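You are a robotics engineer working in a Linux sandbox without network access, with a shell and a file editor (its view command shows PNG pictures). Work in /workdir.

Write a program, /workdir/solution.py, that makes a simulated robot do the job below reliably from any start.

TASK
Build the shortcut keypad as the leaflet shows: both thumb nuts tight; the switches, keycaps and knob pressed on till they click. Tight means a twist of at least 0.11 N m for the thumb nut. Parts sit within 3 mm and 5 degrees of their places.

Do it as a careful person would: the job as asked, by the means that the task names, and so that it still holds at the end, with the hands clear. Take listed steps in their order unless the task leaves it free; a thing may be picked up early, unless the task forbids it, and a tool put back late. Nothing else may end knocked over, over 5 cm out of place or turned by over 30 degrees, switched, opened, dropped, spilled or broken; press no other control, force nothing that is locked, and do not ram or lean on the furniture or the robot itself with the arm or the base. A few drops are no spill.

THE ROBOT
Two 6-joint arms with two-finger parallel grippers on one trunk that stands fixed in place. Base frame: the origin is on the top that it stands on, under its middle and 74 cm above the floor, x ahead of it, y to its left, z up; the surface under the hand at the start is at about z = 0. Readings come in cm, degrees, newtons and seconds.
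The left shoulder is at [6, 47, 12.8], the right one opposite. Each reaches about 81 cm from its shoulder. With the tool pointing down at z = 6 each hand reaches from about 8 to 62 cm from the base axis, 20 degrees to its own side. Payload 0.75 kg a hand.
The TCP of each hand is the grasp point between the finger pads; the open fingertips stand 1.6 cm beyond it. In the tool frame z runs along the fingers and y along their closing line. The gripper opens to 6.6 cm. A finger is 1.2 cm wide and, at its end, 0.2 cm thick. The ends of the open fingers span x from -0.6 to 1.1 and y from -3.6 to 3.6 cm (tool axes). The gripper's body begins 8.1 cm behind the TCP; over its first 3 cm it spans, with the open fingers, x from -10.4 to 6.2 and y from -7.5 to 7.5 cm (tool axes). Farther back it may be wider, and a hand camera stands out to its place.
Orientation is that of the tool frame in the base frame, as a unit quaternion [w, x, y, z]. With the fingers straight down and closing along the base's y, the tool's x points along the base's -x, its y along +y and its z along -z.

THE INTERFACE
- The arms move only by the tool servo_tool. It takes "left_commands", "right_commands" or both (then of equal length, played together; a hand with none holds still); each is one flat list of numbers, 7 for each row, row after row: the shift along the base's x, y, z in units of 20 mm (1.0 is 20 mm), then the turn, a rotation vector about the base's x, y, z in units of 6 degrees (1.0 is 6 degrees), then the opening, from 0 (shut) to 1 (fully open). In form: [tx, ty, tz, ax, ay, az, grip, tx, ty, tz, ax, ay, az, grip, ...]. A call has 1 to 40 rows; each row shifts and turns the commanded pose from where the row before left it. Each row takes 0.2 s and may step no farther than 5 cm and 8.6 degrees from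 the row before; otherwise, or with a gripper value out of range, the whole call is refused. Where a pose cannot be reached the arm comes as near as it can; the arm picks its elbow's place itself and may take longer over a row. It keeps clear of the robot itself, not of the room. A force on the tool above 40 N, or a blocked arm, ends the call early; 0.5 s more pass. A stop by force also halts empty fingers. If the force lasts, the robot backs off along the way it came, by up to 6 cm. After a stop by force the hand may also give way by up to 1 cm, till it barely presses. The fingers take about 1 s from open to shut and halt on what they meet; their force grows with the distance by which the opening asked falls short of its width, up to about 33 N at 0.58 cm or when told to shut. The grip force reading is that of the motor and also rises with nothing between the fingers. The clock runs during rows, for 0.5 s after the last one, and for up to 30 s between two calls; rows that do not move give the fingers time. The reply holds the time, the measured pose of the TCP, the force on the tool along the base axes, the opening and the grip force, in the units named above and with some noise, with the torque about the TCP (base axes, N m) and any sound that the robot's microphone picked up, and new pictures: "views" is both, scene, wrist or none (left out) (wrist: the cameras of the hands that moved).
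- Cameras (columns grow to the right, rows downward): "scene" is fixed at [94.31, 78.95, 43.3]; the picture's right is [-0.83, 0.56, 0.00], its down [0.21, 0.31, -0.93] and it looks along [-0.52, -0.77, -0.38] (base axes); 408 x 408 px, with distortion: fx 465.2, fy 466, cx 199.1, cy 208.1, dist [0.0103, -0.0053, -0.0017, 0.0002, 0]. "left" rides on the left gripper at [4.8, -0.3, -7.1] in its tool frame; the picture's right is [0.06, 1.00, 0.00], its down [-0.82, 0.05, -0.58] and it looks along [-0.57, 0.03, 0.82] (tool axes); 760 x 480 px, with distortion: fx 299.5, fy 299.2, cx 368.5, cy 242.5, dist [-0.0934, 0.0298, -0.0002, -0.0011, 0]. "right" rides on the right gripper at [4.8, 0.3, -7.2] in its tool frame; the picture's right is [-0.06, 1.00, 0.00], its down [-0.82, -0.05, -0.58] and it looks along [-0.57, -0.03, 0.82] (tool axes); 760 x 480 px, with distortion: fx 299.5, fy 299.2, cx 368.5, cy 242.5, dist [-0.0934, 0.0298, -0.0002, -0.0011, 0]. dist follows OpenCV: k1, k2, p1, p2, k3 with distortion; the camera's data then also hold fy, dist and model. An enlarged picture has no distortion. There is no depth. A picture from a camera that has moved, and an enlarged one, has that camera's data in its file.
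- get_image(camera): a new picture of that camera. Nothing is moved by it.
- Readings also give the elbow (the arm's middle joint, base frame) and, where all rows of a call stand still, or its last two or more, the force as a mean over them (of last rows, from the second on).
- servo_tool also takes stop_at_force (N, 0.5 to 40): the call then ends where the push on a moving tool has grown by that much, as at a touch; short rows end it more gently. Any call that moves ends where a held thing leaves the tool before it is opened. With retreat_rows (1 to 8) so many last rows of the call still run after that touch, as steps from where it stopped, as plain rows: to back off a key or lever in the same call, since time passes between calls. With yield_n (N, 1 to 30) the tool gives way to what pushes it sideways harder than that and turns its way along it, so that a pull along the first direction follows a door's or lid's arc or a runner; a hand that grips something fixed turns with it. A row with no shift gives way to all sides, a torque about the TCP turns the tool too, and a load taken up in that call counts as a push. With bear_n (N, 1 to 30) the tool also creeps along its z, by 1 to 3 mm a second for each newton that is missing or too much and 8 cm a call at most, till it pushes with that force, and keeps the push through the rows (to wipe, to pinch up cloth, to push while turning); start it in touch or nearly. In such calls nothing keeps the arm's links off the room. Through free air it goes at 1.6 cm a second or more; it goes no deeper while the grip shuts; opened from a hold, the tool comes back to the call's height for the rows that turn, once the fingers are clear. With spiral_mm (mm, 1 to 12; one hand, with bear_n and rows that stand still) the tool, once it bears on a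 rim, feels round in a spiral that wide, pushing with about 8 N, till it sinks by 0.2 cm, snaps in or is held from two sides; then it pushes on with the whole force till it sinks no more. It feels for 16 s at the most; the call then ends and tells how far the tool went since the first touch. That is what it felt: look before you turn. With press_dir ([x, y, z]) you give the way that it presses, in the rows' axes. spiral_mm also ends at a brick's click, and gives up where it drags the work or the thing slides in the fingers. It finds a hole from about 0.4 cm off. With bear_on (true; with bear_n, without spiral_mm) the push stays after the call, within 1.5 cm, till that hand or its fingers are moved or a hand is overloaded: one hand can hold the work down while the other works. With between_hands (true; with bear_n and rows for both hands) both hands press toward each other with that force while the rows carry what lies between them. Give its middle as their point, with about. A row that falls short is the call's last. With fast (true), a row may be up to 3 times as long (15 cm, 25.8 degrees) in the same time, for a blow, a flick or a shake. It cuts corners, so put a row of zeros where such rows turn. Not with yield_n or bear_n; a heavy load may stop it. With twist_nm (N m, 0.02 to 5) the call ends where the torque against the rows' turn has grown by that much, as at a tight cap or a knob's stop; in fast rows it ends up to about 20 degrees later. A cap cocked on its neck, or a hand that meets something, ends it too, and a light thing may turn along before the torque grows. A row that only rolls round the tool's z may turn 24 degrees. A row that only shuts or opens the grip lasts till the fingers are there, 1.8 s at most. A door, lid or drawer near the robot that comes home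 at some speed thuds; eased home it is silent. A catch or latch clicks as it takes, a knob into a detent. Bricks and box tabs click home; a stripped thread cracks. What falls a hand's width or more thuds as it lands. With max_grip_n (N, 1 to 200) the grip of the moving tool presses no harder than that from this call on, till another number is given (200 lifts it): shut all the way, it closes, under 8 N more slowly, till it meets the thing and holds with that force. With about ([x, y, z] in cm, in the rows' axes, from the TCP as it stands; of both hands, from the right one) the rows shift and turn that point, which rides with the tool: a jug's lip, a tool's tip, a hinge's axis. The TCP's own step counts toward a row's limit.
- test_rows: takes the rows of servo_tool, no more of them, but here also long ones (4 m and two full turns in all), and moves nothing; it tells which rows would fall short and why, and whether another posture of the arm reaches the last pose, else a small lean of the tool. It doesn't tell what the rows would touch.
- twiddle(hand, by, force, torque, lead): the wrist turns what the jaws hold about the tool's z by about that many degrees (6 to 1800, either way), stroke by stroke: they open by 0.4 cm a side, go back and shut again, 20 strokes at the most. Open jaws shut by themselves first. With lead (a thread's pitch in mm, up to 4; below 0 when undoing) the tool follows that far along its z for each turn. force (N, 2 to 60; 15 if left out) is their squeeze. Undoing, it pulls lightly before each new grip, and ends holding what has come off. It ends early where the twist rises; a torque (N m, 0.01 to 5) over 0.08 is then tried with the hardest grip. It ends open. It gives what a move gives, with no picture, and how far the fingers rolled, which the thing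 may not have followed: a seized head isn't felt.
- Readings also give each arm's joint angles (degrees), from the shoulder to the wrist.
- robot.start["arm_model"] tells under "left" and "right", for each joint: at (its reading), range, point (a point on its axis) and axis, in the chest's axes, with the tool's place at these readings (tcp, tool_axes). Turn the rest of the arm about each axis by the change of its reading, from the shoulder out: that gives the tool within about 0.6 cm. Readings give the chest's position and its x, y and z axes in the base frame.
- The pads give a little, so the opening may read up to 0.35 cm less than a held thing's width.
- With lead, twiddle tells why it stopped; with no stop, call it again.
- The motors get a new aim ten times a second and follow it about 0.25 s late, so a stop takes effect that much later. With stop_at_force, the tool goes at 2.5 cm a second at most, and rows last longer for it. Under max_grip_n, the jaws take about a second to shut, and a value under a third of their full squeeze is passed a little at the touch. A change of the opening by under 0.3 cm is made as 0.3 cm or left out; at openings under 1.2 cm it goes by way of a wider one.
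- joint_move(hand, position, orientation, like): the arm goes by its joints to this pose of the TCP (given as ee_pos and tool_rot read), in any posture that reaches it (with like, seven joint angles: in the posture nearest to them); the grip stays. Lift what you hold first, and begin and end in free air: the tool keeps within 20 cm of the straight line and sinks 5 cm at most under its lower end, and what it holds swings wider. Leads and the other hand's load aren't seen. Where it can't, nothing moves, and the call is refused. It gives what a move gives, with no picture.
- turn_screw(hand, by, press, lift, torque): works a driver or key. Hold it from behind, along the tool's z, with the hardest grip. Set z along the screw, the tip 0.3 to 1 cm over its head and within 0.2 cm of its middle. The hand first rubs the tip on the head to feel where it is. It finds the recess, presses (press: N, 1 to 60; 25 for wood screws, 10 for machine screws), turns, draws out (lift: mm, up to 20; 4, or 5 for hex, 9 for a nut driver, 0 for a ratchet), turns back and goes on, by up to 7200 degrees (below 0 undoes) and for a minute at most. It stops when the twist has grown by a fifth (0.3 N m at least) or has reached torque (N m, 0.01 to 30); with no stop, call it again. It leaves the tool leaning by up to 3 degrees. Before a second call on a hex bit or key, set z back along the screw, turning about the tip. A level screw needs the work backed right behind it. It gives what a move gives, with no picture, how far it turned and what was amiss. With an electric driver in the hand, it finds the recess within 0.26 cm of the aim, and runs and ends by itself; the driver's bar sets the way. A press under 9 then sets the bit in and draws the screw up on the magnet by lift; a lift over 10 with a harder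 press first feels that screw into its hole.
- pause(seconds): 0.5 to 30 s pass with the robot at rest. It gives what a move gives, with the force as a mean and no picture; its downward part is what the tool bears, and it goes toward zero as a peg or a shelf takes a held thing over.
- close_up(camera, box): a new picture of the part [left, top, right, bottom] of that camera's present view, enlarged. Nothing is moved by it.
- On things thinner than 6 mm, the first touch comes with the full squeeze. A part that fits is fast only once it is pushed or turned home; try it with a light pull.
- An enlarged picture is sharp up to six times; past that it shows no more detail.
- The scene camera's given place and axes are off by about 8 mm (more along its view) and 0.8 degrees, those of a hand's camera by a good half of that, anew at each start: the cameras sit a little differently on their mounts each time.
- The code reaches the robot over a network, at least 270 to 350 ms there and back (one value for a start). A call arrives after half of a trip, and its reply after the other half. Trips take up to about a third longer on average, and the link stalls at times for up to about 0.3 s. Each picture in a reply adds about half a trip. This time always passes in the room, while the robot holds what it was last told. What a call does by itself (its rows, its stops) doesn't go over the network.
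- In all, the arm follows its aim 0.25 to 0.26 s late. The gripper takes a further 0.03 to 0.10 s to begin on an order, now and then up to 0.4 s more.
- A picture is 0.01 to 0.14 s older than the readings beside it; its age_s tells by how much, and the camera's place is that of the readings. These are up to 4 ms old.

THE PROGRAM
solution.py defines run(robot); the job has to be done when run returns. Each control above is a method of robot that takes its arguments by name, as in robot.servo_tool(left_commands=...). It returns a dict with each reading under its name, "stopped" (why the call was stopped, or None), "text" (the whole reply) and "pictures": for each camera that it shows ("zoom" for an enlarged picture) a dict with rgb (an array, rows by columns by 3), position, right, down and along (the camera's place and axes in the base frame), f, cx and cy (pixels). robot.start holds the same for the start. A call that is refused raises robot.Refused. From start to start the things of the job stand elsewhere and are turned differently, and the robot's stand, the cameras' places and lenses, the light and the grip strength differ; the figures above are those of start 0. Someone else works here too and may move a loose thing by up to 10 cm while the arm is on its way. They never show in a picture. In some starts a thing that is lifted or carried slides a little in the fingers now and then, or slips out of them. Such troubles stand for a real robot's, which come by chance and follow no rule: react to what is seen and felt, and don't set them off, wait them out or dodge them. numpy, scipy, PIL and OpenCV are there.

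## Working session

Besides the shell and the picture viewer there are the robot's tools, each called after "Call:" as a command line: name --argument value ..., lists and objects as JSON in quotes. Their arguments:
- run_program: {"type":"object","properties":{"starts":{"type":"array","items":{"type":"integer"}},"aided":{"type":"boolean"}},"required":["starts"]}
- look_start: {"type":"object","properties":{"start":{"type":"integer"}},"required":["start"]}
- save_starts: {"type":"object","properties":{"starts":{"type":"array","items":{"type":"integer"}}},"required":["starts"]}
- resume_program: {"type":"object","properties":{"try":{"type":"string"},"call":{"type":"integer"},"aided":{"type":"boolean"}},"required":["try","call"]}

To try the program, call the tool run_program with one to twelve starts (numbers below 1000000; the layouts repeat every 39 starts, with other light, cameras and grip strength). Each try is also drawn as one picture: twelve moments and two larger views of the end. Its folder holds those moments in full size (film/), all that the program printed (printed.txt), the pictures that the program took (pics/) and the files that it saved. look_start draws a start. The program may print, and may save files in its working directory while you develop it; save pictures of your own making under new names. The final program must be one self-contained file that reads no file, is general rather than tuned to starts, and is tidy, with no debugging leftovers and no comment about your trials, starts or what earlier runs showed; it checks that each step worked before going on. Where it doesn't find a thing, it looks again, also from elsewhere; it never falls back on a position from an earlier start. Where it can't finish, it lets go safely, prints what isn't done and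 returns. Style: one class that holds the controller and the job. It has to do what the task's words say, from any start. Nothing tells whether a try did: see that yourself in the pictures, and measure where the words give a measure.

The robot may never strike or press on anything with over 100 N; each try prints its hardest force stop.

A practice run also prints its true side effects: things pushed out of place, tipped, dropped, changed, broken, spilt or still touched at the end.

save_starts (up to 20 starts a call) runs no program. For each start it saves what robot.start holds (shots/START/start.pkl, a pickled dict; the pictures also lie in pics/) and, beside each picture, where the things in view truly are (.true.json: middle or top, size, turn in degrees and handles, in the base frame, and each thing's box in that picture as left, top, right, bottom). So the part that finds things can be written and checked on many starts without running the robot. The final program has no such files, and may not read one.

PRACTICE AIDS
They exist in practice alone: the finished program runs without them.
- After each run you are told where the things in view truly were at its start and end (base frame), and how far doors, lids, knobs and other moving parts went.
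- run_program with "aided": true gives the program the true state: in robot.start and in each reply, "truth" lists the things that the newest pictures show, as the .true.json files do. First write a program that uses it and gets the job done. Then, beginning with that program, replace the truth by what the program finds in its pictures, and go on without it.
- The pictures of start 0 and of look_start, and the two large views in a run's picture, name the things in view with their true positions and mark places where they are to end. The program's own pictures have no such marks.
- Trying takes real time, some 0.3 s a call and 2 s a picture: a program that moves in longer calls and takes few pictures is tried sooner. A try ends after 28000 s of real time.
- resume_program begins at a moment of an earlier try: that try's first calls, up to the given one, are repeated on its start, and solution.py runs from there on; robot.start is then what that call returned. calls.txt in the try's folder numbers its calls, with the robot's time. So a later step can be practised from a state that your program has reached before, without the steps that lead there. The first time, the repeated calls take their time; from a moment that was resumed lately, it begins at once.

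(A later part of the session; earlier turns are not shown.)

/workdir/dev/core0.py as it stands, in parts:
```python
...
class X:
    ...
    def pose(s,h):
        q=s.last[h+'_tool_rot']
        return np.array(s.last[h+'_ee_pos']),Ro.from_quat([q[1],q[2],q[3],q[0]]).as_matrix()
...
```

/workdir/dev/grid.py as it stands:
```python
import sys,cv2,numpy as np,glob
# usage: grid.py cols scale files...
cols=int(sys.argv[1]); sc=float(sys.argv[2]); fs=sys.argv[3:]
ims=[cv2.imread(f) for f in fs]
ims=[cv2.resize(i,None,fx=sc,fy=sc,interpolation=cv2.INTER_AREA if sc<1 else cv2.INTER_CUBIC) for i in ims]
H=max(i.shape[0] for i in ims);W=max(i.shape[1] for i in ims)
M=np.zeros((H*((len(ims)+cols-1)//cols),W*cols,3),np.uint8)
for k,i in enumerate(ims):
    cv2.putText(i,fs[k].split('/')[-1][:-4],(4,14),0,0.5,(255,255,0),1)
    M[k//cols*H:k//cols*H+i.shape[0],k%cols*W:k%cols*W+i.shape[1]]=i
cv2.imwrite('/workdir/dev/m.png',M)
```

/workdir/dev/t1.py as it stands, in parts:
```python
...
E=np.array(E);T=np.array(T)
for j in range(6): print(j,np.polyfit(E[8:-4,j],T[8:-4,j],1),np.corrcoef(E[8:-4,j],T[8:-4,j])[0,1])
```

View /workdir/dev/m.png

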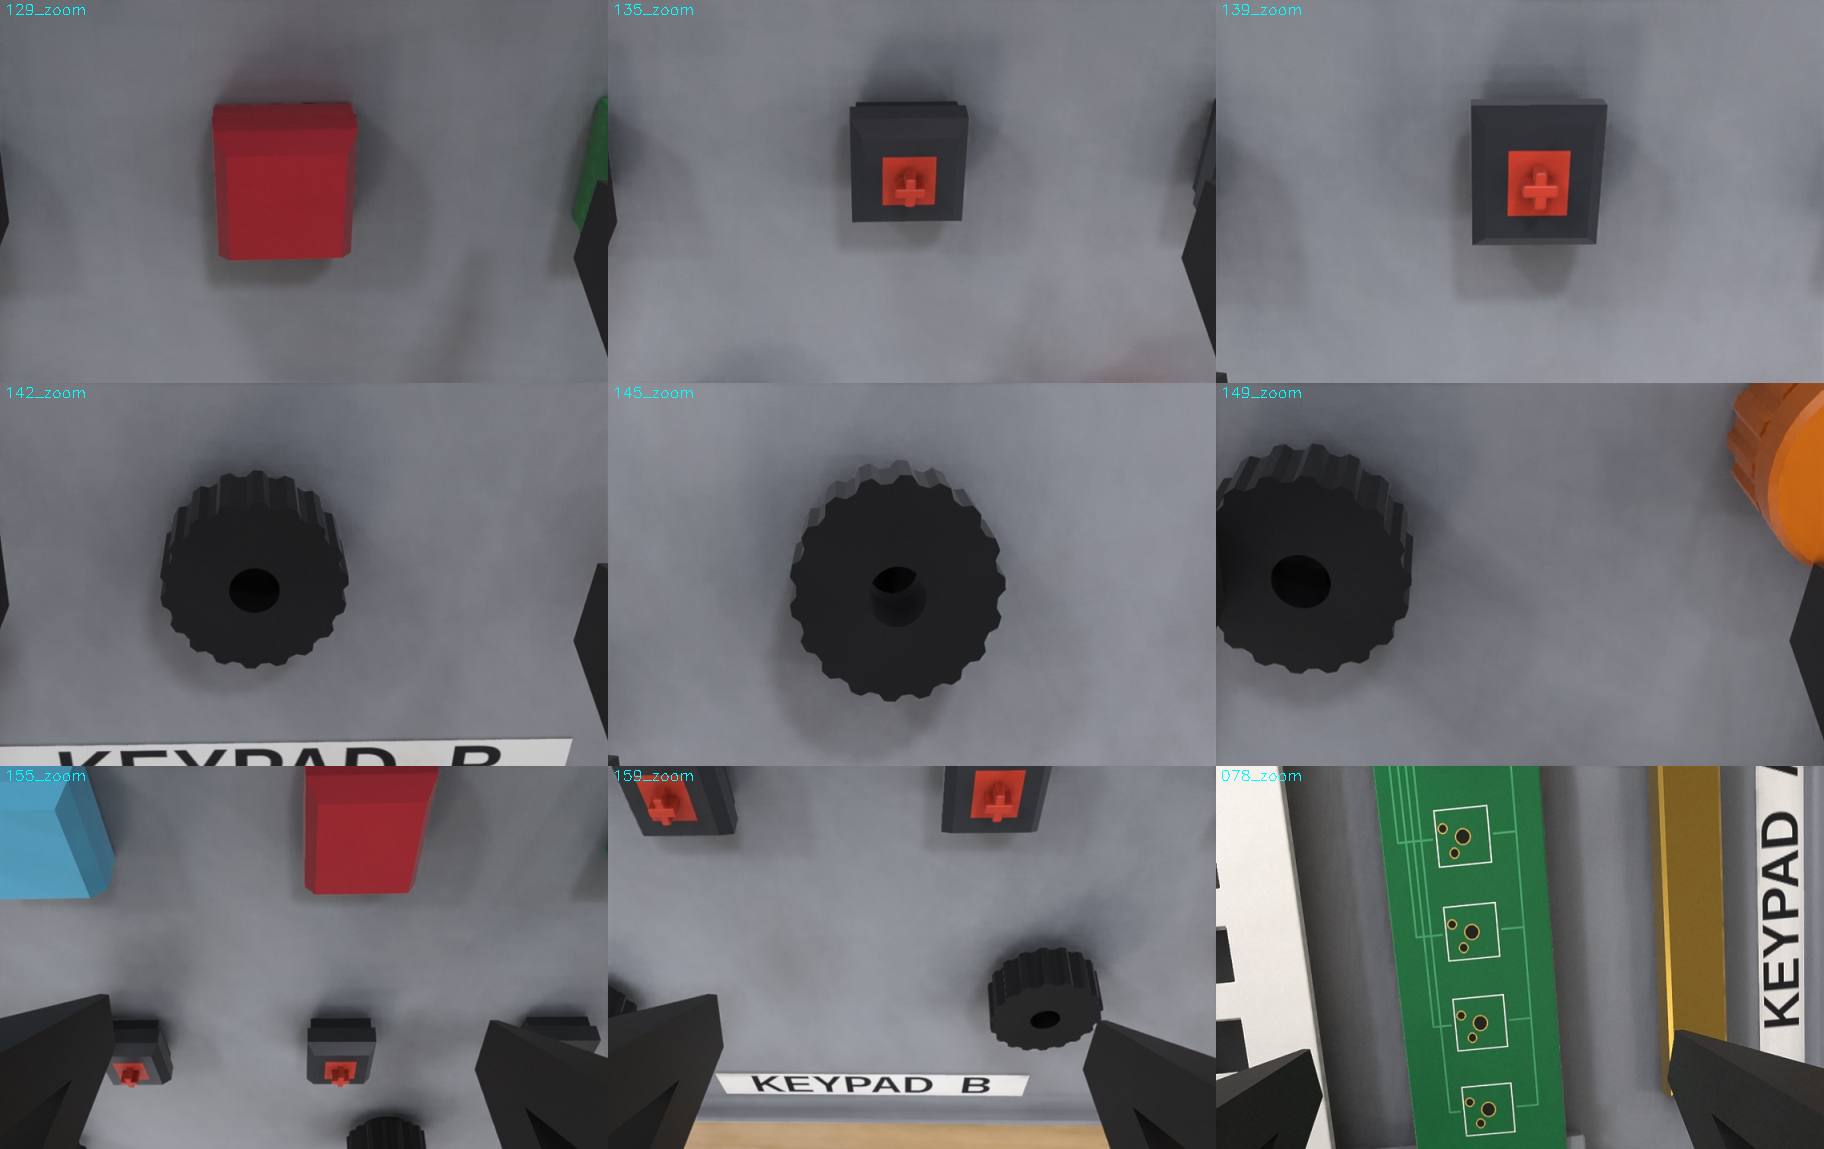

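```bash
cd /workdir
cd runs/005_start1/pics; python3 /workdir/dev/grid.py 2 1 105_right.png 107_right.png 109_right.png 112_right.png; python3 -c "
import pickle
L=pickle.load(open('../log.pkl','rb'))
for i,l in enumerate(L):
    if l.get('tag')=='fing': print(i,l['right_opening'],l['right_finger_force'],l['keys'])
print([ (i,l['tag']) for i,l in enumerate(L) if 'tag' in l])"
```

```text
85 6.6 0.1 ['stopped', 'text', 'taken', 'truth', 'pictures']
87 4.99 0.1 ['stopped', 'text', 'taken', 'truth', 'pictures']
89 3.3 0.0 ['stopped', 'text', 'taken', 'truth', 'pictures']
91 1.69 0.1 ['stopped', 'text', 'taken', 'truth', 'pictures']
93 0.0 21.1 ['stopped', 'text', 'taken', 'truth', 'pictures']
[(2, 'A'), (4, 'A'), (6, 'A'), (8, 'A'), (10, 'A'), (12, 'A'), (14, 'A'), (16, 'A'), (18, 'A'), (20, 'A'), (22, 'A'), (24, 'A'), (27, 'back'), (30, 'back'), (33, 'back'), (36, 'back'), (39, 'back'), (42, 'back'), (45, 'back'), (48, 'back'), (51, 'back'), (54, 'back'), (56, 'A'), (57, 'zoom'), (59, 'A'), (60, 'zoom'), (62, 'A'), (63, 'zoom'), (65, 'case'), (67, 'case'), (69, 'case'), (71, 'case'), (72, 'zoom'), (74, 'case'), (76, 'case'), (78, 'case'), (80, 'case'), (81, 'zoom'), (83, 'case'), (85, 'fing'), (87, 'fing'), (89, 'fing'), (91, 'fing'), (93, 'fing'), (94, 'zoom'), (96, 'B'), (98, 'B'), (100, 'B'), (102, 'B'), (104, 'B'), (105, 'zoom'), (107, 'B'), (108, 'zoom'), (110, 'B'), (111, 'zoom'), (113, 'B'), (114, 'zoom'), (116, 'B'), (117, 'zoom'), (119, 'B'), (120, 'zoom'), (122, 'B'), (123, 'zoom'), (125, 'B'), (126, 'zoom'), (128, 'B'), (129, 'zoom'), (131, 'B'), (132, 'zoom'), (134, 'case'), (136, 'case'), (137, 'zoom')]
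```

View /workdir/dev/m.png

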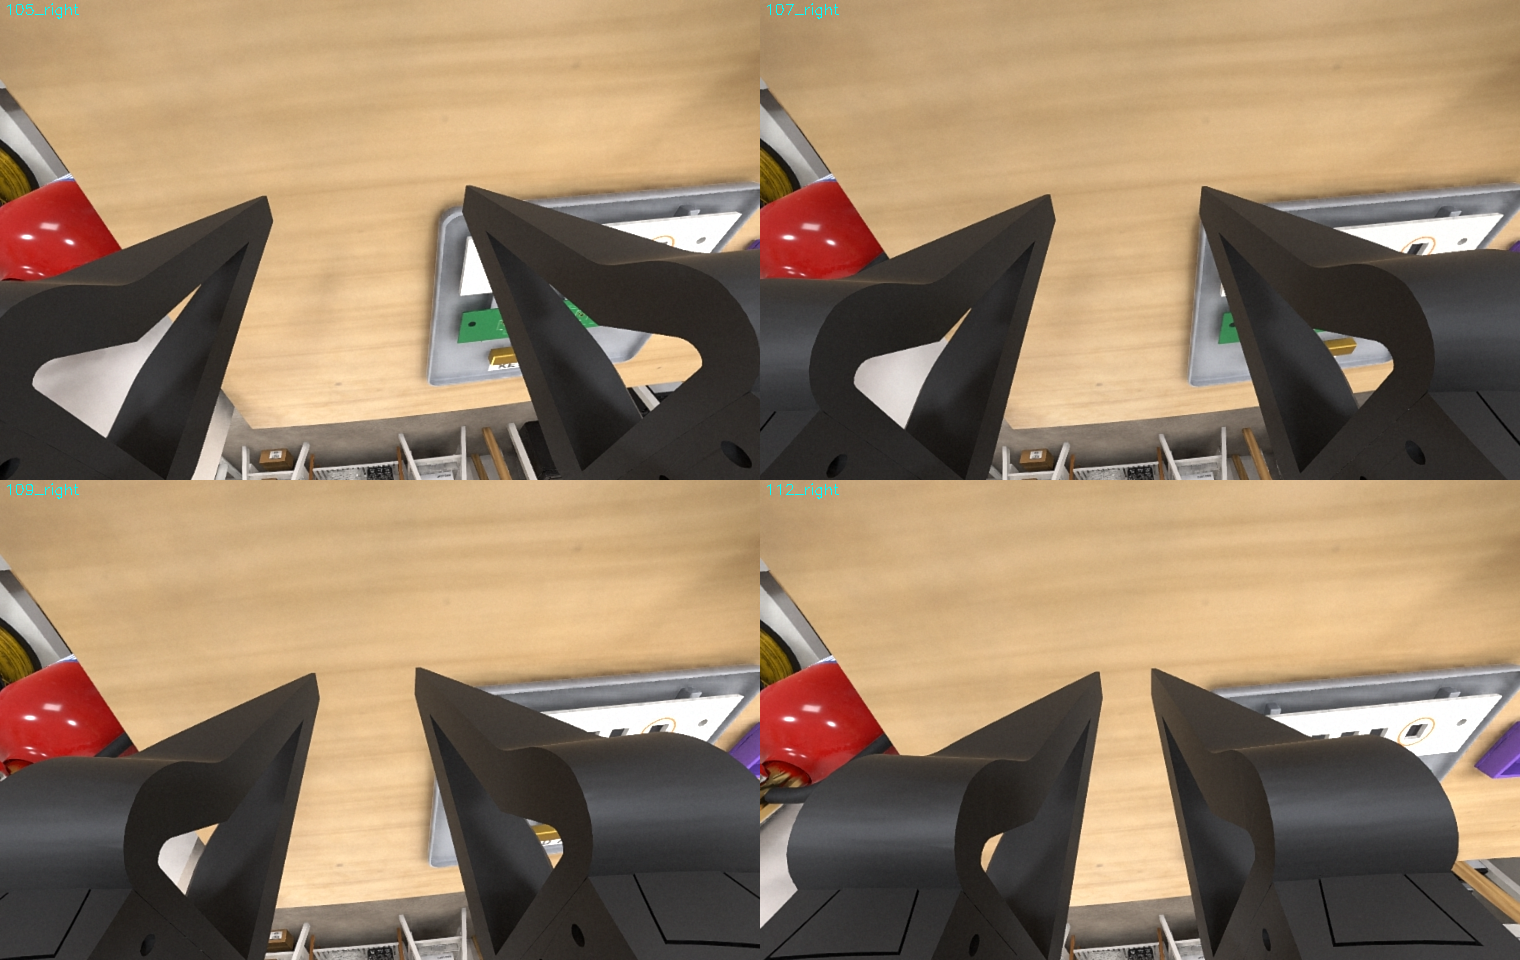

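```bash
cd /workdir; cat > dev/eng.py <<'E'
from types import SimpleNamespace as Record
import cv2, numpy as np, pickle
from scipy.spatial import ConvexHull
from scipy.spatial.transform import Rotation

def pose(position=(0, 0, 0), rotation=None):
    T = np.eye(4)
    T[:3, 3] = position
    if rotation is not None:
        T[:3, :3] = rotation
    return T
def turn(vector):
    return Rotation.from_rotvec(vector).as_matrix()
def flat(x, y, z, yaw=0.0):
    return pose((x, y, z), turn((0, 0, np.radians(yaw))))
def carry(T, points):
    return np.asarray(points, float) @ T[:3, :3].T + T[:3, 3]
def between(A, B):
    D = np.linalg.inv(A) @ B
    return np.r_[D[:3, 3], Rotation.from_matrix(D[:3, :3]).as_rotvec()]
def step(T, d): return T @ pose(d[:3], turn(d[3:]))
def oblong(length, width, z, x=0.0, y=0.0):
    return np.array([(x + a * length / 2, y + b * width / 2, z) for a, b in ((1, 1), (-1, 1), (-1, -1), (1, -1))])
def circle(diameter, z, x=0.0, y=0.0, sides=24):
    a = np.arange(sides) * 2 * np.pi / sides
    return np.c_[x + diameter / 2 * np.cos(a), y + diameter / 2 * np.sin(a), np.full(sides, float(z))]
def rounded(length, width, radius, z):
    c = circle(2 * radius, z, sides=16); c=carry(flat(0,0,0,11.25),c)
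    return c + np.sign(c) * (length / 2 - radius, width / 2 - radius, 0)

def solid(paint, *rings, creases=False):
    points = np.vstack(rings)
    hull = ConvexHull(points)
    edges = []
    for i, (corners, neighbours) in enumerate(zip(hull.simplices, hull.neighbors)):
        for k, j in enumerate(neighbours):
            if i < j and hull.equations[i, :3] @ hull.equations[j, :3] < 0.9999:
                a, b = np.delete(corners, k)
                edges.append((points[a], points[b], hull.equations[i, :3], hull.equations[j, :3], points.mean(0), (a,b,0)))
    return Record(paint=paint, planes=np.unique(hull.equations.round(5), axis=0), edges=np.array(edges), creases=creases, points=points)

def mark(paint, ring, hole=False):
    middle, up = ring.mean(0), np.array([0, 0, 1.0])
    edges = [(a, b, up, 0 * up, a + b - middle if hole else middle,(i,(i+1)%len(ring),0)) for i,(a, b) in enumerate(zip(ring, np.roll(ring, -1, 0)))]
    return Record(paint=paint, planes=None, edges=np.array(edges), creases=False, points=ring)

HUES = dict(purple=(268, 30), green=(140, 35), red=(0, 17), yellow=(47, 14), blue=(200, 25), orange=(26, 12), brass=(40, 22))
def likeness(paint, hsv):
    hue, sat, value = hsv[..., 0], hsv[..., 1], hsv[..., 2]
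    if paint in HUES:
        middle, span = HUES[paint]
        off = np.abs((hue - middle + 180) % 360 - 180)
        return np.clip(2.5 - 1.5 * off / span, 0, 1) * np.clip((sat - 0.22) / 0.15, 0, 1) * np.clip(value / 0.06 - 1, 0, 1)
    if paint == 'dark':
        return np.clip((0.42 - value) / 0.2, 0, 1)
    plain = np.clip((0.36 - sat) / 0.15, 0, 1)
    if paint == 'grey':
        return plain * np.clip(value / 0.1 - 1, 0, 1)
    return plain * np.clip((value - 0.5) / 0.3, 0, 1)

def view(picture):
    rgb = cv2.GaussianBlur(picture['rgb'].astype(np.float32) / 255, (0, 0), 0.7)
    K = np.array([[picture['f'], 0, picture['cx']], [0, picture.get('fy', picture['f']), picture['cy']], [0, 0, 1]])
    axes = np.array([picture['right'], picture['down'], picture['along']], float).T
    return Record(rgb=rgb, hsv=cv2.cvtColor(rgb, cv2.COLOR_RGB2HSV), K=K, dist=np.array(picture.get('dist', np.zeros(5)), float),
                  pose=pose(picture['position'], Rotation.from_matrix(axes).as_matrix()), maps={})
def paint_map(v, paint):
    if paint not in v.maps:
        v.maps[paint] = likeness(paint, v.hsv).astype(np.float32)
    return v.maps[paint]
def project(v, points):
    x, y = (points[:, :2] / np.maximum(points[:, 2:], 0.3)).T
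    k1, k2, p1, p2, k3 = v.dist
    r = np.minimum(x * x + y * y, 4)
    s = 1 + r * (k1 + r * (k2 + r * k3))
    return np.c_[x * s + 2 * p1 * x * y + p2 * (r + 2 * x * x), y * s + p1 * (r + 2 * y * y) + 2 * p2 * x * y] * np.diag(v.K)[:2] + v.K[:2, 2]
def rays(v, pixels):
    crit=(cv2.TERM_CRITERIA_COUNT,12,0)
    flat_ = cv2.undistortPointsIter(np.asarray(pixels, float).reshape(-1, 1, 2), v.K, v.dist,None,None,crit)[:, 0]
    return np.c_[flat_, np.ones(len(flat_))]
def lookup(image, at):
    at = at.astype(np.float32)
    return cv2.remap(image, at[..., 0], at[..., 1], cv2.INTER_LINEAR, borderMode=cv2.BORDER_REPLICATE)

def first_hits(directions, bodies):
    """bodies: (shape, pose in camera). depth, body index, paint of the first solid each ray meets."""
    depth = np.full(len(directions), np.inf); owner = np.full(len(directions), -1); paint = np.full(len(directions), '', 'U8')
    for index, (shape, T) in enumerate(bodies):
        local, eye = directions @ T[:3, :3], -T[:3, 3] @ T[:3, :3]
        for piece in shape:
            if piece.planes is None: continue
            slope = local @ piece.planes[:, :3].T + 1e-12
            t = -(piece.planes[:, :3] @ eye + piece.planes[:, 3]) / slope
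            enter, leave = np.where(slope < 0, t, 0).max(1), np.where(slope > 0, t, np.inf).min(1)
            hit = (enter < leave) & (enter < depth)
            depth[hit], owner[hit], paint[hit] = enter[hit], index, piece.paint
    return depth, owner, paint

def outline(v, bodies, others=(), spacing=5.0):
    """visible edge samples, camera frame"""
    rows, paints = [], []
    for index, (shape, T) in enumerate(bodies):
        eye = -T[:3, 3] @ T[:3, :3]
        for pi,piece in enumerate(shape):
            a, b, n1, n2, inner, ids = piece.edges.transpose(1, 0, 2)
            front1, front2 = ((eye - a) * n1).sum(1) > 0, ((eye - a) * n2).sum(1) > 0
            crease = front1 & front2 & piece.creases & ((n1 * n2).sum(1) < 0.95)
            use = (front1 != front2) | crease
            a, b, inner, crease, ids = carry(T, a[use]), carry(T, b[use]), carry(T, inner[use]), crease[use], ids[use]
            count = np.clip(np.linalg.norm(project(v, a) - project(v, b), axis=1) / spacing, 1, 80).astype(int)
            k = np.repeat(np.arange(len(a)), count)
            t = (np.arange(len(k)) - np.repeat(np.cumsum(count) - count, count) + 0.5) / count[k]
            kind = np.where(crease[k], 2, int(piece.planes is None))
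            rows.append(np.c_[a[k] + t[:, None] * (b - a)[k], (b - a)[k], inner[k], np.full(len(k), index), kind, np.full(len(k),pi), ids[k,:2], t])
            paints += [piece.paint] * len(k)
    rows, paints = np.vstack(rows), np.array(paints)
    at = project(v, rows[:, :3])
    height, width = v.rgb.shape[:2]
    keep = (rows[:, 2] > 1) & (at > 4).all(1) & (at < (width - 5, height - 5)).all(1)
    rows, paints, at = rows[keep], paints[keep], at[keep]
    if not len(rows): return None
    point, owner, kind = rows[:, :3], rows[:, 9].astype(int), rows[:, 10]
    tangent = project(v, point + 1e-3 * rows[:, 3:6]) - at
    normal = tangent[:, ::-1] * (1, -1) / (np.linalg.norm(tangent, axis=1, keepdims=True) + 1e-12)
    normal *= np.sign(((at - project(v, point + 1e-3 * (rows[:, 6:9] - point))) * normal).sum(1))[:, None]
    depth, whose, paint = (h.reshape(3, -1) for h in first_hits(rays(v, np.vstack([at - 2.5 * normal, at, at + 3 * normal])), [*bodies, *others]))
    keep = (depth[1] > point[:, 2] - 0.05) & (whose[0] == owner) & ((depth[2] > point[:, 2] - 0.05) | (whose[2] == owner))
    keep &= (kind > 0) | ((paint[0] == paints) & (paint[2] != paints))
    if not keep.any(): return None
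    return Record(point=point[keep], at=at[keep], normal=normal[keep], paint=paints[keep], crease=kind[keep] == 2, owner=owner[keep], ids=rows[keep,11:])

def by_paint(v, samples, at):
    found = np.zeros(at.shape[:-1], np.float32)
    for paint in set(samples.paint):
        rows = samples.paint == paint
        found[rows] = lookup(paint_map(v, paint), at[rows])
    return found

def best_shift(v, samples, reach):
    grid = np.arange(-20, 21) * reach / 20
    shifts = np.stack(np.meshgrid(grid, grid), -1).reshape(-1, 2)
    at, gap = samples.at[:, None] + shifts, (2 + reach / 12) * samples.normal[:, None]
    score = (by_paint(v, samples, at - gap) - by_paint(v, samples, at + gap))[~samples.crease].mean(0)
    score = cv2.GaussianBlur(score.reshape(41, 41), (0, 0), 1).ravel()
    return shifts[np.argmax(score - 0.04 * (shifts ** 2).sum(1) / reach ** 2)]

def edge_offsets(v, samples, reach):
    s = np.arange(-reach - 2.5, reach + 2.51, 0.5)
    at = samples.at[:, None] + s[:, None] * samples.normal[:, None]
    side = 1.5 * samples.normal[:, None, ::-1] * (1, -1)
    rgb = (lookup(v.rgb, at - side) + lookup(v.rgb, at) + lookup(v.rgb, at + side)) / 3
    like = by_paint(v, samples, at)
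    slope = np.linalg.norm(rgb[:, 6:-2] - rgb[:, 2:-6], axis=2)
    middle = slope[:, 1:-1]
    drop = np.where(samples.crease[:, None], 0.5 * (reach < 5), like[:, :-10] - like[:, 10:])
    score = np.sqrt(middle) * drop * (middle >= slope[:, :-2]) * (middle > slope[:, 2:]) * (1 - 0.5 * (s[5:-5] / reach) ** 2)
    k, rows = score.argmax(1), np.arange(len(score))
    left, peak, right = slope[rows, k], slope[rows, k + 1], slope[rows, k + 2]
    offset = s[5 + k] + 0.25 * np.clip((left - right) / (left - 2 * peak + right - 1e-9), -1, 1)
    return offset, np.clip(score[rows, k] / 0.2, 0, 1) * (score[rows, k] > 0.04)

def fit(v, group, start, spread, others=(), search=0, prior=None, reaches=(12, 8, 5, 3, 2.5, 2)):
    """group: (shape, pose in group frame); start: group frame in camera frame; spread: prior sigma (cm, deg) in the group's axes"""
    prior = start if prior is None else prior
    stiffness = np.diag(1 / np.r_[spread[:3], np.radians(spread[3:])] ** 2)
    T, share = start, 0.0
    for reach in ([0] if search else []) + list(reaches):
        samples = outline(v, [(shape, T @ place) for shape, place in group], others)
        if samples is None:
            return Record(pose=start, share=0.0, count=0, samples=None)
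        if reach:
            offset, trust = edge_offsets(v, samples, reach)
        else:
            offset, trust = samples.normal @ best_shift(v, samples, search), np.ones(len(samples.at))
        goal = samples.at + offset[:, None] * samples.normal
        local = carry(np.linalg.inv(T), samples.point)
        scale = max(reach / 3, 0.6) if reach else 4
        for _ in range(5):
            def miss(T): return ((project(v, carry(T, local)) - goal) * samples.normal).sum(1)
            r = miss(T)
            J = np.array([(miss(step(T, d)) - r) / 1e-4 for d in np.eye(6) * 1e-4]).T
            weight = trust / (1 + (r / scale) ** 2) ** (2 if 0<reach<5 else 1 if reach else 0) / (2 * scale) ** 2
            H = J.T * weight @ J + stiffness
            T = step(T, -np.linalg.solve(H, J.T @ (weight * r) + stiffness @ between(prior, T)))
    good = (trust > 0) & (np.abs(miss(T)) < 1.2)
    samples.goal, samples.good, samples.trust = goal, good, trust
    return Record(pose=T, share=good[~samples.crease].mean(), count=int(good.sum()), samples=samples, sigma=np.sqrt(np.diag(np.linalg.inv(H))), rms=np.sqrt((miss(T)[good]**2).mean()) if good.any() else 9)

def draw(v, *fits, scale=1):
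    im = cv2.resize((v.rgb[..., ::-1] * 255).astype(np.uint8),None,fx=scale,fy=scale,interpolation=cv2.INTER_CUBIC)
    for f in fits:
        s = getattr(f,'samples',f)
        if s is None: continue
        for i, p in enumerate(s.at):
            g = s.good[i] if hasattr(s,'good') else True
            cv2.circle(im, tuple((((p+.5)*scale-.5) * 16).round().astype(int)), 14, (0, 255, 255) if g else (0, 0, 255), -1, cv2.LINE_AA, 4)
    return im
def ground(v, pixels, z, T=None):
    T=v.pose if T is None else T
    d=rays(v,pixels)@T[:3,:3].T
    return T[:3,3]+d*((z-T[2,3])/d[:,2])[:,None]
def rectify(v,T,z,xr,yr,res=60):
    X,Y=np.meshgrid(np.arange(xr[0],xr[1],1/res),np.arange(yr[1],yr[0],-1/res))
    at=project(v,carry(T,np.c_[X.ravel(),Y.ravel(),np.full(X.size,z)])).reshape(*X.shape,2)
    im=(lookup(v.rgb,at)[...,::-1]*255).astype(np.uint8).copy()
    for x in range(int(np.ceil(xr[0])),int(xr[1])+1):
        u=int((x-xr[0])*res); cv2.line(im,(u,0),(u,8),(0,0,255)); cv2.putText(im,str(x),(u-4,22),0,.4,(0,0,255))
    for y in range(int(np.ceil(yr[0])),int(yr[1])+1):
        u=int((yr[1]-y)*res); cv2.line(im,(0,u),(8,u),(0,0,255)); cv2.putText(im,str(y),(10,u+4),0,.4,(0,0,255))
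    return im
def tool_pose(l,h):
    q=l[h+'_tool_rot'];return pose(l[h+'_ee_pos'],Rotation.from_quat([q[1],q[2],q[3],q[0]]).as_matrix())
inv=np.linalg.inv
np.set_printoptions(precision=3,suppress=True,linewidth=200)
E
cat > dev/t2.py <<'E'
from eng import *
from scipy.optimize import least_squares
import time
L=pickle.load(open('../runs/005_start1/log.pkl','rb'))
# finger corners: rough manual picks (left finger: A, C, D-line, E-line), triangulated over openings
picks={85:dict(A=[(264,196),(469,185)],C=[(273,220),(463,211)],D=[(191,479),(561,479)],E=[(122,249),(672,254)]),
       91:dict(A=[(337,191),(394,188)],C=[(342,217),(391,215)],D=[(293,479),(441,479)],E=[(178,273),(548,257)])}
for k in 'AC':
  for side in (0,1):
    P=[];D=[]
    for i in picks:
        v=view(L[i]['pic']);M=inv(tool_pose(L[i],'right'))@v.pose
        o=M[:3,3]-[0,(2*side-1)*L[i]['right_opening']/2,0]; d=M[:3,:3]@rays(v,[picks[i][k][side]])[0]
        P.append(o);D.append(d/np.linalg.norm(d))
    A=sum(np.eye(3)-np.outer(d,d) for d in D);b=sum((np.eye(3)-np.outer(d,d))@o for o,d in zip(P,D))
    print(k,side,np.linalg.solve(A,b))
print(M)
for k,c in (('D','C'),('E','A')):
  for side in (0,1):
    N=[]
    for i in picks:
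        v=view(L[i]['pic']);M=inv(tool_pose(L[i],'right'))@v.pose
        r=rays(v,[picks[i][k][side],picks[i][c][side]])@M[:3,:3].T
        N.append(np.cross(r[0],r[1]))
    d=np.cross(*N);print(k,side,d/-d[2])
E
cd dev; python3 t2.py
```

```text
A 0 [ 0.592 -0.088  1.896]
A 1 [0.599 0.083 1.876]
C 0 [-0.411 -0.039  1.966]
C 1 [-0.318 -0.039  1.761]
[[-0.059 -0.818 -0.573  4.741]
 [ 0.998 -0.049 -0.033  0.338]
 [-0.001 -0.574  0.819 -7.068]
 [ 0.     0.     0.     1.   ]]
D 0 [-0.444 -0.15  -1.   ]
D 1 [-0.344  0.088 -1.   ]
E 0 [ 0.242 -0.342 -1.   ]
E 1 [ 0.099  0.615 -1.   ]
```

```bash
cd /workdir; cat > dev/t3.py <<'E'
from eng import *
from scipy.optimize import least_squares
import time
L=pickle.load(open('../runs/005_start1/log.pkl','rb'))
def fpts(p,side):
    x0,x1,y0,th,sf,sn,si,so=p; h=7
    P=np.array([(x1,y0,1.6),(x1,y0+th,1.6),(x0,y0+th,1.6),(x0,y0,1.6),(x1+sn*h,y0+si*h,1.6-h),(x1+sn*h,y0+th+so*h,1.6-h),(x0-sf*h,y0+th+so*h,1.6-h),(x0-sf*h,y0+si*h,1.6-h)])
    return P*(1,side,1)
def bulge(side): return [solid('dark',np.array([(x,side*y,z) for x in(-3,2.2) for y,z in((1.3,-1.2),(4,-2),(5,-7),(1.3,-7))]))]
p=np.array([-.5,.6,0,.15,.35,.17,0.0,.48])
obs=[]
for i in (85,87,89,91): obs.append(('r5',view(L[i]['pic']),tool_pose(L[i],'right'),L[i]['right_opening']))
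for i in (96,104,107,119,136): obs.append(('l5',view(L[i]['pic']),tool_pose(L[i],'left'),L[i]['left_opening']))
for s in range(0,16):
    st=pickle.load(open(f'../shots/{s}/start.pkl','rb'))
    for h in('left','right'): obs.append((h+str(s),view(st['pictures'][h]),tool_pose(st,h),st[h+'_opening']))
keys=sorted({o[0] for o in obs}); nom={o[0]:inv(o[1].pose)@o[2] for o in obs}; cur=dict(nom)
sp=np.array([.4,.4,.4,.5,.5,.5]); spr=np.r_[sp[:3],np.radians(sp[3:])]
for it in range(4):
    F=[]
    for k,v,Tt,o in obs:
        g=[([solid('dark',fpts(p,s))],pose((0,s*o/2,0))) for s in(-1,1)]
        oth=[(bulge(s),cur[k]@pose((0,s*o/2,0))) for s in(-1,1)]
        f=fit(v,g,cur[k],sp,oth,search=30 if it==0 else 0,prior=nom[k],reaches=(12,8,5,4) if it<2 else (4,3,2)); F.append(f)
        if it==0: cur[k]=f.pose
    def res(x):
        pp=x[:8];R=[]
        for (k,v,Tt,o),f in zip(obs,F):
            T=step(nom[k],x[8+6*keys.index(k):][:6]);s=f.samples;m=s.trust>0
            P=fpts(pp,1);a,b,t=s.ids[m,1].astype(int),s.ids[m,2].astype(int),s.ids[m,3:4]
            X=P[a]*(1-t)+P[b]*t;X[:,1]=(X[:,1]+o/2)*(2*s.owner[m]-1)
            R.append(((project(v,carry(T,X))-s.goal[m])*s.normal[m]).sum(1)*(2 if k in('r5',) else 1))
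        return np.r_[np.concatenate(R),(x[8:].reshape(-1,6)/spr).ravel()*.5,(pp[0]+pp[1])*0]
    x0=np.r_[p,np.concatenate([between(nom[k],cur[k]) for k in keys])]
    r=least_squares(res,x0,loss='soft_l1',f_scale=.5,max_nfev=8,x_scale='jac')
    p=r.x[:8];D=r.x[8:].reshape(-1,6)
    for k,d in zip(keys,D): cur[k]=step(nom[k],d)
    print(p,np.median(np.abs(r.fun)),np.mean([f.share for f in F]),D.mean(0),D.std(0))
print(dict(zip(keys,D))['r5'],dict(zip(keys,D))['l5'])
cv2.imwrite('m.png',np.vstack([np.hstack([draw(obs[i][1],F[i]) for i in r]) for r in ((0,3),(5,12))]))
E
cd dev; time python3 t3.py
```

```text
[-0.333  0.556 -0.009  0.206  0.385  0.182  0.032  0.474] 0.2852392349626146 0.3976525391616006 [ 0.29   0.043  0.056 -0.01  -0.005 -0.002] [0.27  0.27  0.323 0.022 0.007 0.015]
[-0.354  0.558 -0.029  0.209  0.383  0.181  0.068  0.466] 0.3406487411429246 0.43137563039735866 [ 0.298  0.025  0.062 -0.016 -0.01  -0.004] [0.306 0.289 0.367 0.027 0.017 0.015]
[-0.383  0.558 -0.042  0.208  0.373  0.179  0.08   0.463] 0.20908786580213867 0.5187906370655373 [ 0.296  0.032  0.071 -0.007 -0.011 -0.004] [0.314 0.289 0.386 0.019 0.006 0.012]
[-0.38   0.558 -0.041  0.208  0.371  0.179  0.081  0.462] 0.2866618736673072 0.681280941309009 [ 0.296  0.033  0.072 -0.009 -0.013 -0.003] [0.314 0.289 0.386 0.014 0.007 0.012]
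[ 0.11  -0.024  0.093 -0.003 -0.014  0.002] [ 0.403  0.176  0.055 -0.021 -0.008 -0.003]
real	0m26.486s
user	0m30.542s
sys	0m0.751s
```

View /workdir/dev/m.png

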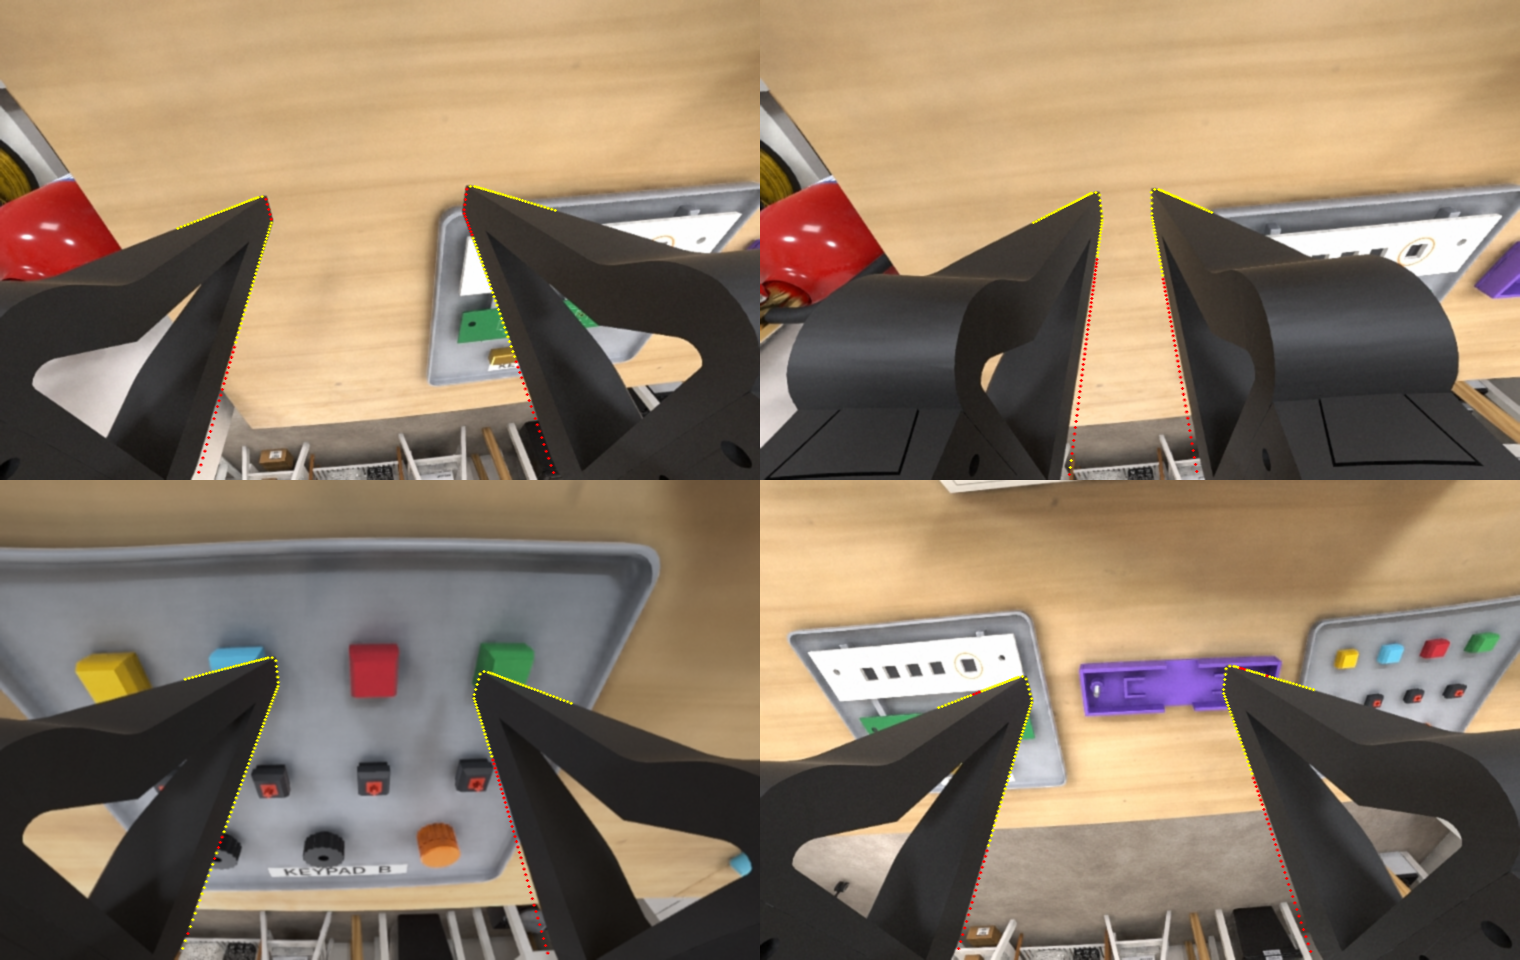

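```bash
cd /workdir/dev; sed -i 's/^p=np.array.*/p=np.array([-.2,.8,0,.2,.2,.18,0.2,.48])/; s/for it in range(4)/for it in range(8)/; s/reaches=(12,8,5,4) if it<2 else (4,3,2)/reaches=(16,12,8) if it<4 else (6,4,3)/; s/max_nfev=8/max_nfev=15/; s/if it==0: cur\[k\]=f.pose/cur[k]=f.pose/; s/range(0,16)/range(0,12)/' t3.py; time python3 t3.py
```

```text
[-0.178  0.825 -0.003  0.188  0.472  0.194  0.223  0.454] 0.13371638432111022 0.5362694744977939 [ 0.031  0.03  -0.017  0.002  0.001  0.005] [0.411 0.314 0.647 0.01  0.006 0.01 ]
[-0.116  0.86   0.009  0.224  0.504  0.196  0.183  0.482] 0.11631597991205656 0.4846222534997736 [-0.068  0.024  0.092  0.003  0.009  0.005] [0.394 0.325 0.565 0.015 0.007 0.012]
[-0.045  0.93  -0.048  0.186  0.428  0.168  0.128  0.509] 0.09147102364474612 0.8488756565415729 [-0.043  0.008 -0.025  0.001 -0.01   0.003] [0.397 0.275 0.593 0.008 0.006 0.007]
[-0.085  0.902 -0.017  0.179  0.43   0.147  0.109  0.45 ] 0.08400075064321616 0.9446995486299923 [ 0.005  0.008  0.042  0.001 -0.046  0.002] [0.397 0.272 0.589 0.006 0.005 0.007]
[-0.103  0.882 -0.026  0.179  0.426  0.15   0.112  0.472] 0.08618315936761319 0.7418043692186677 [ 0.024  0.008  0.018  0.001 -0.037  0.002] [0.396 0.272 0.588 0.006 0.005 0.006]
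[-0.08   0.907 -0.016  0.184  0.436  0.141  0.109  0.456] 0.08075094957279277 0.8823389980356112 [ 0.005  0.008  0.043  0.001 -0.051  0.002] [0.397 0.272 0.59  0.006 0.005 0.006]
[-0.1    0.883 -0.025  0.184  0.43   0.146  0.112  0.472] 0.0872640870118424 0.6688934536635092 [ 0.025  0.008  0.021  0.001 -0.04   0.002] [0.396 0.272 0.587 0.006 0.005 0.006]
[-0.078  0.907 -0.016  0.185  0.436  0.141  0.109  0.456] 0.08291324178926125 0.828236261653217 [ 0.005  0.008  0.042  0.001 -0.051  0.002] [0.397 0.272 0.59  0.006 0.005 0.006]
[-0.248 -0.034  0.253 -0.003 -0.05   0.003] [ 0.092  0.239  0.101  0.004 -0.048  0.011]
real	1m8.273s
user	1m26.426s
sys	0m0.713s
```

View /workdir/dev/m.png

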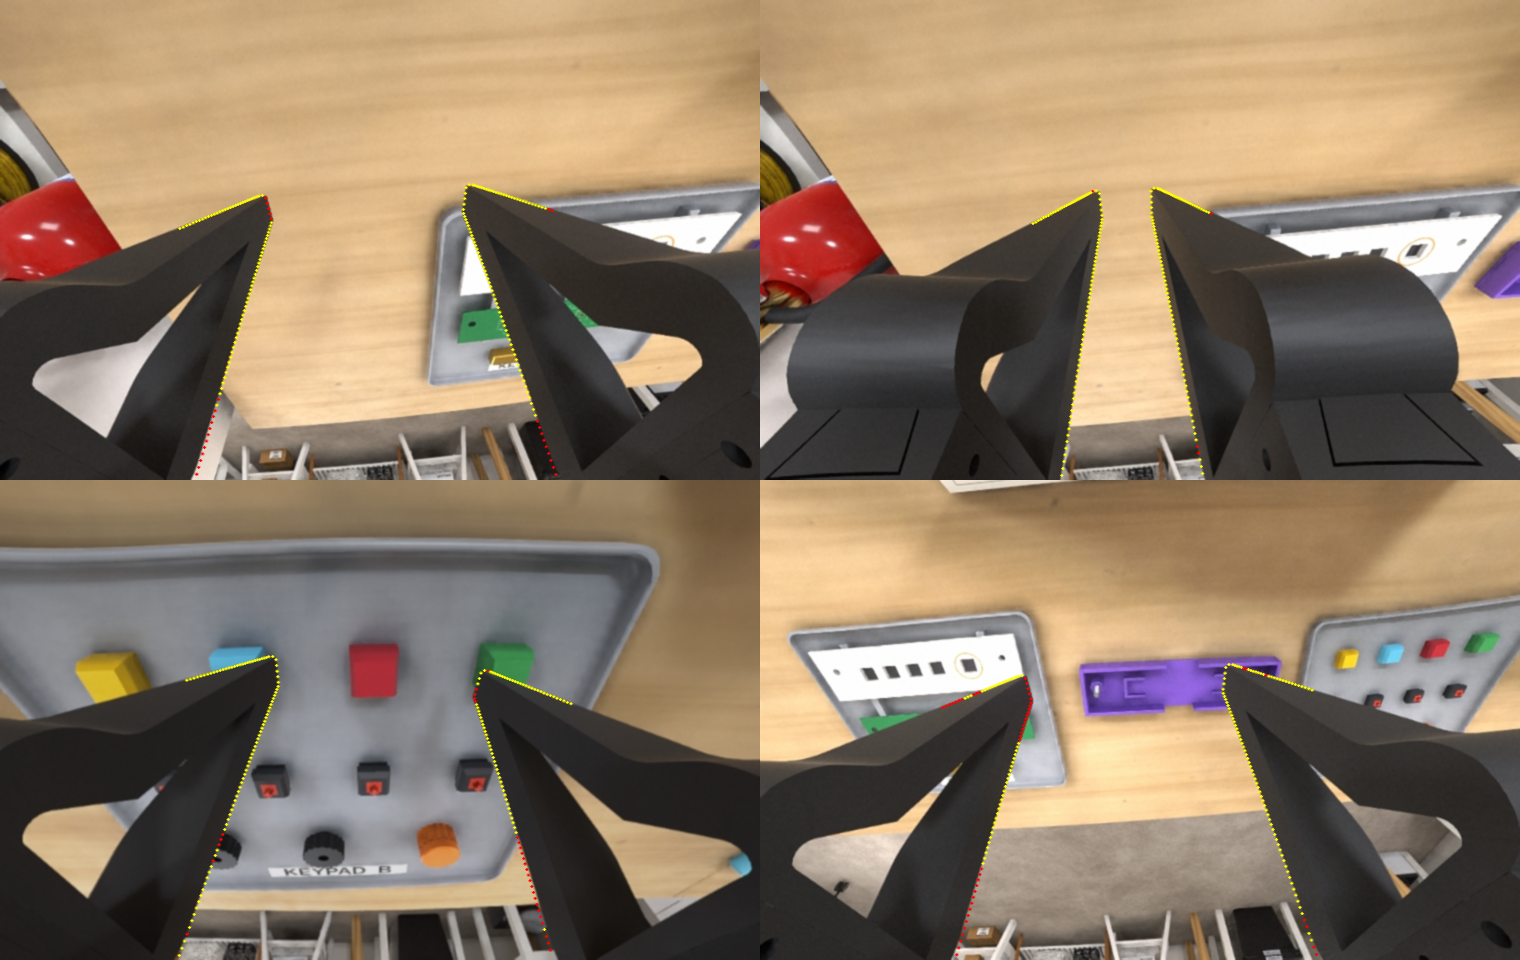

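```bash
cd /workdir/dev; python3 - <<'E'
s=open('t3.py').read()
s=s.replace("x0,x1,y0,th,sf,sn,si,so=p; h=7","x0,x1,y0,th,sf,sn,si,so,zf,yf=p; h=7")
s=s.replace("(x0,y0+th,1.6),(x0,y0,1.6)","(x0,yf+th,zf),(x0,yf,zf)").replace("(x0-sf*h,y0+si*h,1.6-h)","(x0-sf*h,yf+si*h,1.6-h)")
s=s.replace("p=np.array([-.2,.8,0,.2,.2,.18,0.2,.48])","p=np.array([-.1,.88,0,.18,.37,.18,0.11,.47,1.6,0])")
s=s.replace("x[:8]","x[:10]").replace("x[8+","x[10+").replace("x[8:]","x[10:]").replace("range(8)","range(6)").replace("it<4","it<2").replace(".ravel()*.5",".ravel()*1.5").replace("max_nfev=15","max_nfev=25")
open('t3.py','w').write(s)
E
time python3 t3.py
```

```text
[-0.169  0.81   0.002  0.173  0.369  0.198  0.103  0.439  1.58  -0.008] 0.08714344327050833 0.8676641169523258 [ 0.007  0.011  0.116  0.001 -0.001  0.003] [0.362 0.259 0.423 0.007 0.005 0.012]
[-0.16   0.857 -0.033  0.188  0.378  0.186  0.106  0.474  1.679 -0.012] 0.08948608287664292 0.948951804361562 [ 0.006  0.008  0.007  0.001 -0.002  0.002] [0.396 0.272 0.589 0.005 0.005 0.006]
[-0.163  0.851 -0.027  0.182  0.376  0.189  0.105  0.466  1.666 -0.01 ] 0.07621042431625263 0.9584748353520582 [ 0.005  0.008  0.024  0.001 -0.002  0.002] [0.397 0.273 0.593 0.005 0.005 0.006]
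[-0.164  0.842 -0.021  0.179  0.374  0.19   0.105  0.462  1.647 -0.01 ] 0.0744204885603702 0.9574003582576153 [ 0.005  0.008  0.044  0.001 -0.001  0.002] [0.397 0.273 0.593 0.006 0.005 0.006]
[-0.166  0.837 -0.016  0.177  0.373  0.192  0.104  0.457  1.635 -0.009] 0.0730672723402601 0.958554803391216 [ 0.005  0.008  0.058  0.001 -0.001  0.002] [0.398 0.273 0.594 0.005 0.005 0.006]
[-0.166  0.83  -0.01   0.175  0.372  0.194  0.104  0.452  1.618 -0.009] 0.07253110356914802 0.9582669505892858 [ 0.005  0.008  0.075  0.001 -0.001  0.002] [0.398 0.273 0.594 0.005 0.005 0.006]
[-0.249 -0.035  0.292 -0.003 -0.001  0.003] [0.093 0.239 0.132 0.003 0.002 0.011]
real	0m44.280s
user	0m55.779s
sys	0m0.605s
```

```bash
cd /workdir/dev; cat >> eng.py <<'E'
def finger(side):
    tip, root = oblong(1.0, 0.175, 1.6, 0.333, 0.08), oblong(4.96, 2.61, -5.4, -0.29, 2.025)
    knuckle = np.array([(x, y, z) for x in (-3, 2.3) for y, z in ((1.3, -1.2), (4, -2), (5, -7), (1.3, -7))])
    return [solid('dark', np.vstack([tip, root]) * (1, side, 1))], [solid('dark', knuckle * (1, side, 1))]
FING={s:finger(s) for s in(-1,1)}
def jaws(T,o): return [(p,T@pose((0,s*o/2,0))) for s in(-1,1) for p in FING[s]]
def calib(v,nom,o):
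    g=[(FING[s][0],pose((0,s*o/2,0))) for s in(-1,1)]
    T=nom
    for search in (36,0):
        f=fit(v,g,T,np.array([.5,.5,.7,.4,.4,.4]),[(FING[s][1],T@pose((0,s*o/2,0))) for s in(-1,1)],search=search,prior=nom,reaches=(16,12,8,5) if search else (5,3,2)); T=f.pose
    return f
E
cat > t4.py <<'E'
from eng import *
L=pickle.load(open('../runs/005_start1/log.pkl','rb'))
l=L[85];v=view(l['pic']);nom=inv(v.pose)@tool_pose(l,'right');f=calib(v,nom,6.6);MT=f.pose;print(between(nom,MT),f.share)
plate=[solid('white',oblong(20.4,5.4,0),oblong(20.4,5.4,.5))]
board=[solid('green',oblong(19.2,4.4,0),oblong(19.2,4.4,.2))]
P=flat(39.5,-27.9,1.2,90);B=flat(46.7,-27.9,1.0,90)
ims=[]
for i in (2,14,20):
    l=L[i];v=view(l['pic'])
    f=fit(v,[(plate,np.eye(4)),(board,inv(P)@B)],inv(v.pose)@P,np.array([2,2,2,5,5,5.]),jaws(MT,6.6),search=40,reaches=(25,20,12,8,5,3,2))
    print(i,f.share,f.rms,between(inv(v.pose)@P,f.pose),f.sigma)
    ims.append(cv2.resize(draw(v,f),None,fx=.6,fy=.6))
    if i==2: r1=rectify(v,f.pose,.5,(-10.6,10.6),(-3,3),res=64)
    if i==20: r2=rectify(v,f.pose@inv(P)@B,.2,(-10.6,10.6),(-3,3),res=64)
    if i==14: r3=rectify(v,f.pose,.5,(-10.6,10.6),(-3,3),res=64)
top=np.hstack(ims)[:,:r1.shape[1]]
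cv2.imwrite('m.png',np.vstack([top,r1,r3,r2]))
E
python3 t4.py
```

```text
[-0.226 -0.031  0.294 -0.001 -0.001  0.003] 0.9508196721311475
2 0.8571428571428571 0.2691486109935852 [-0.913 -0.485 -0.476 -0.016  0.048  0.011] [0.038 0.01  0.032 0.004 0.007 0.002]
14 0.7525773195876289 0.25013290706022057 [-0.511  0.243 -0.646 -0.001  0.04   0.026] [0.022 0.007 0.023 0.005 0.004 0.001]
20 0.7679180887372014 0.4200904998192827 [-0.631  0.314 -0.622 -0.024  0.041  0.024] [0.018 0.009 0.019 0.005 0.003 0.001]
```

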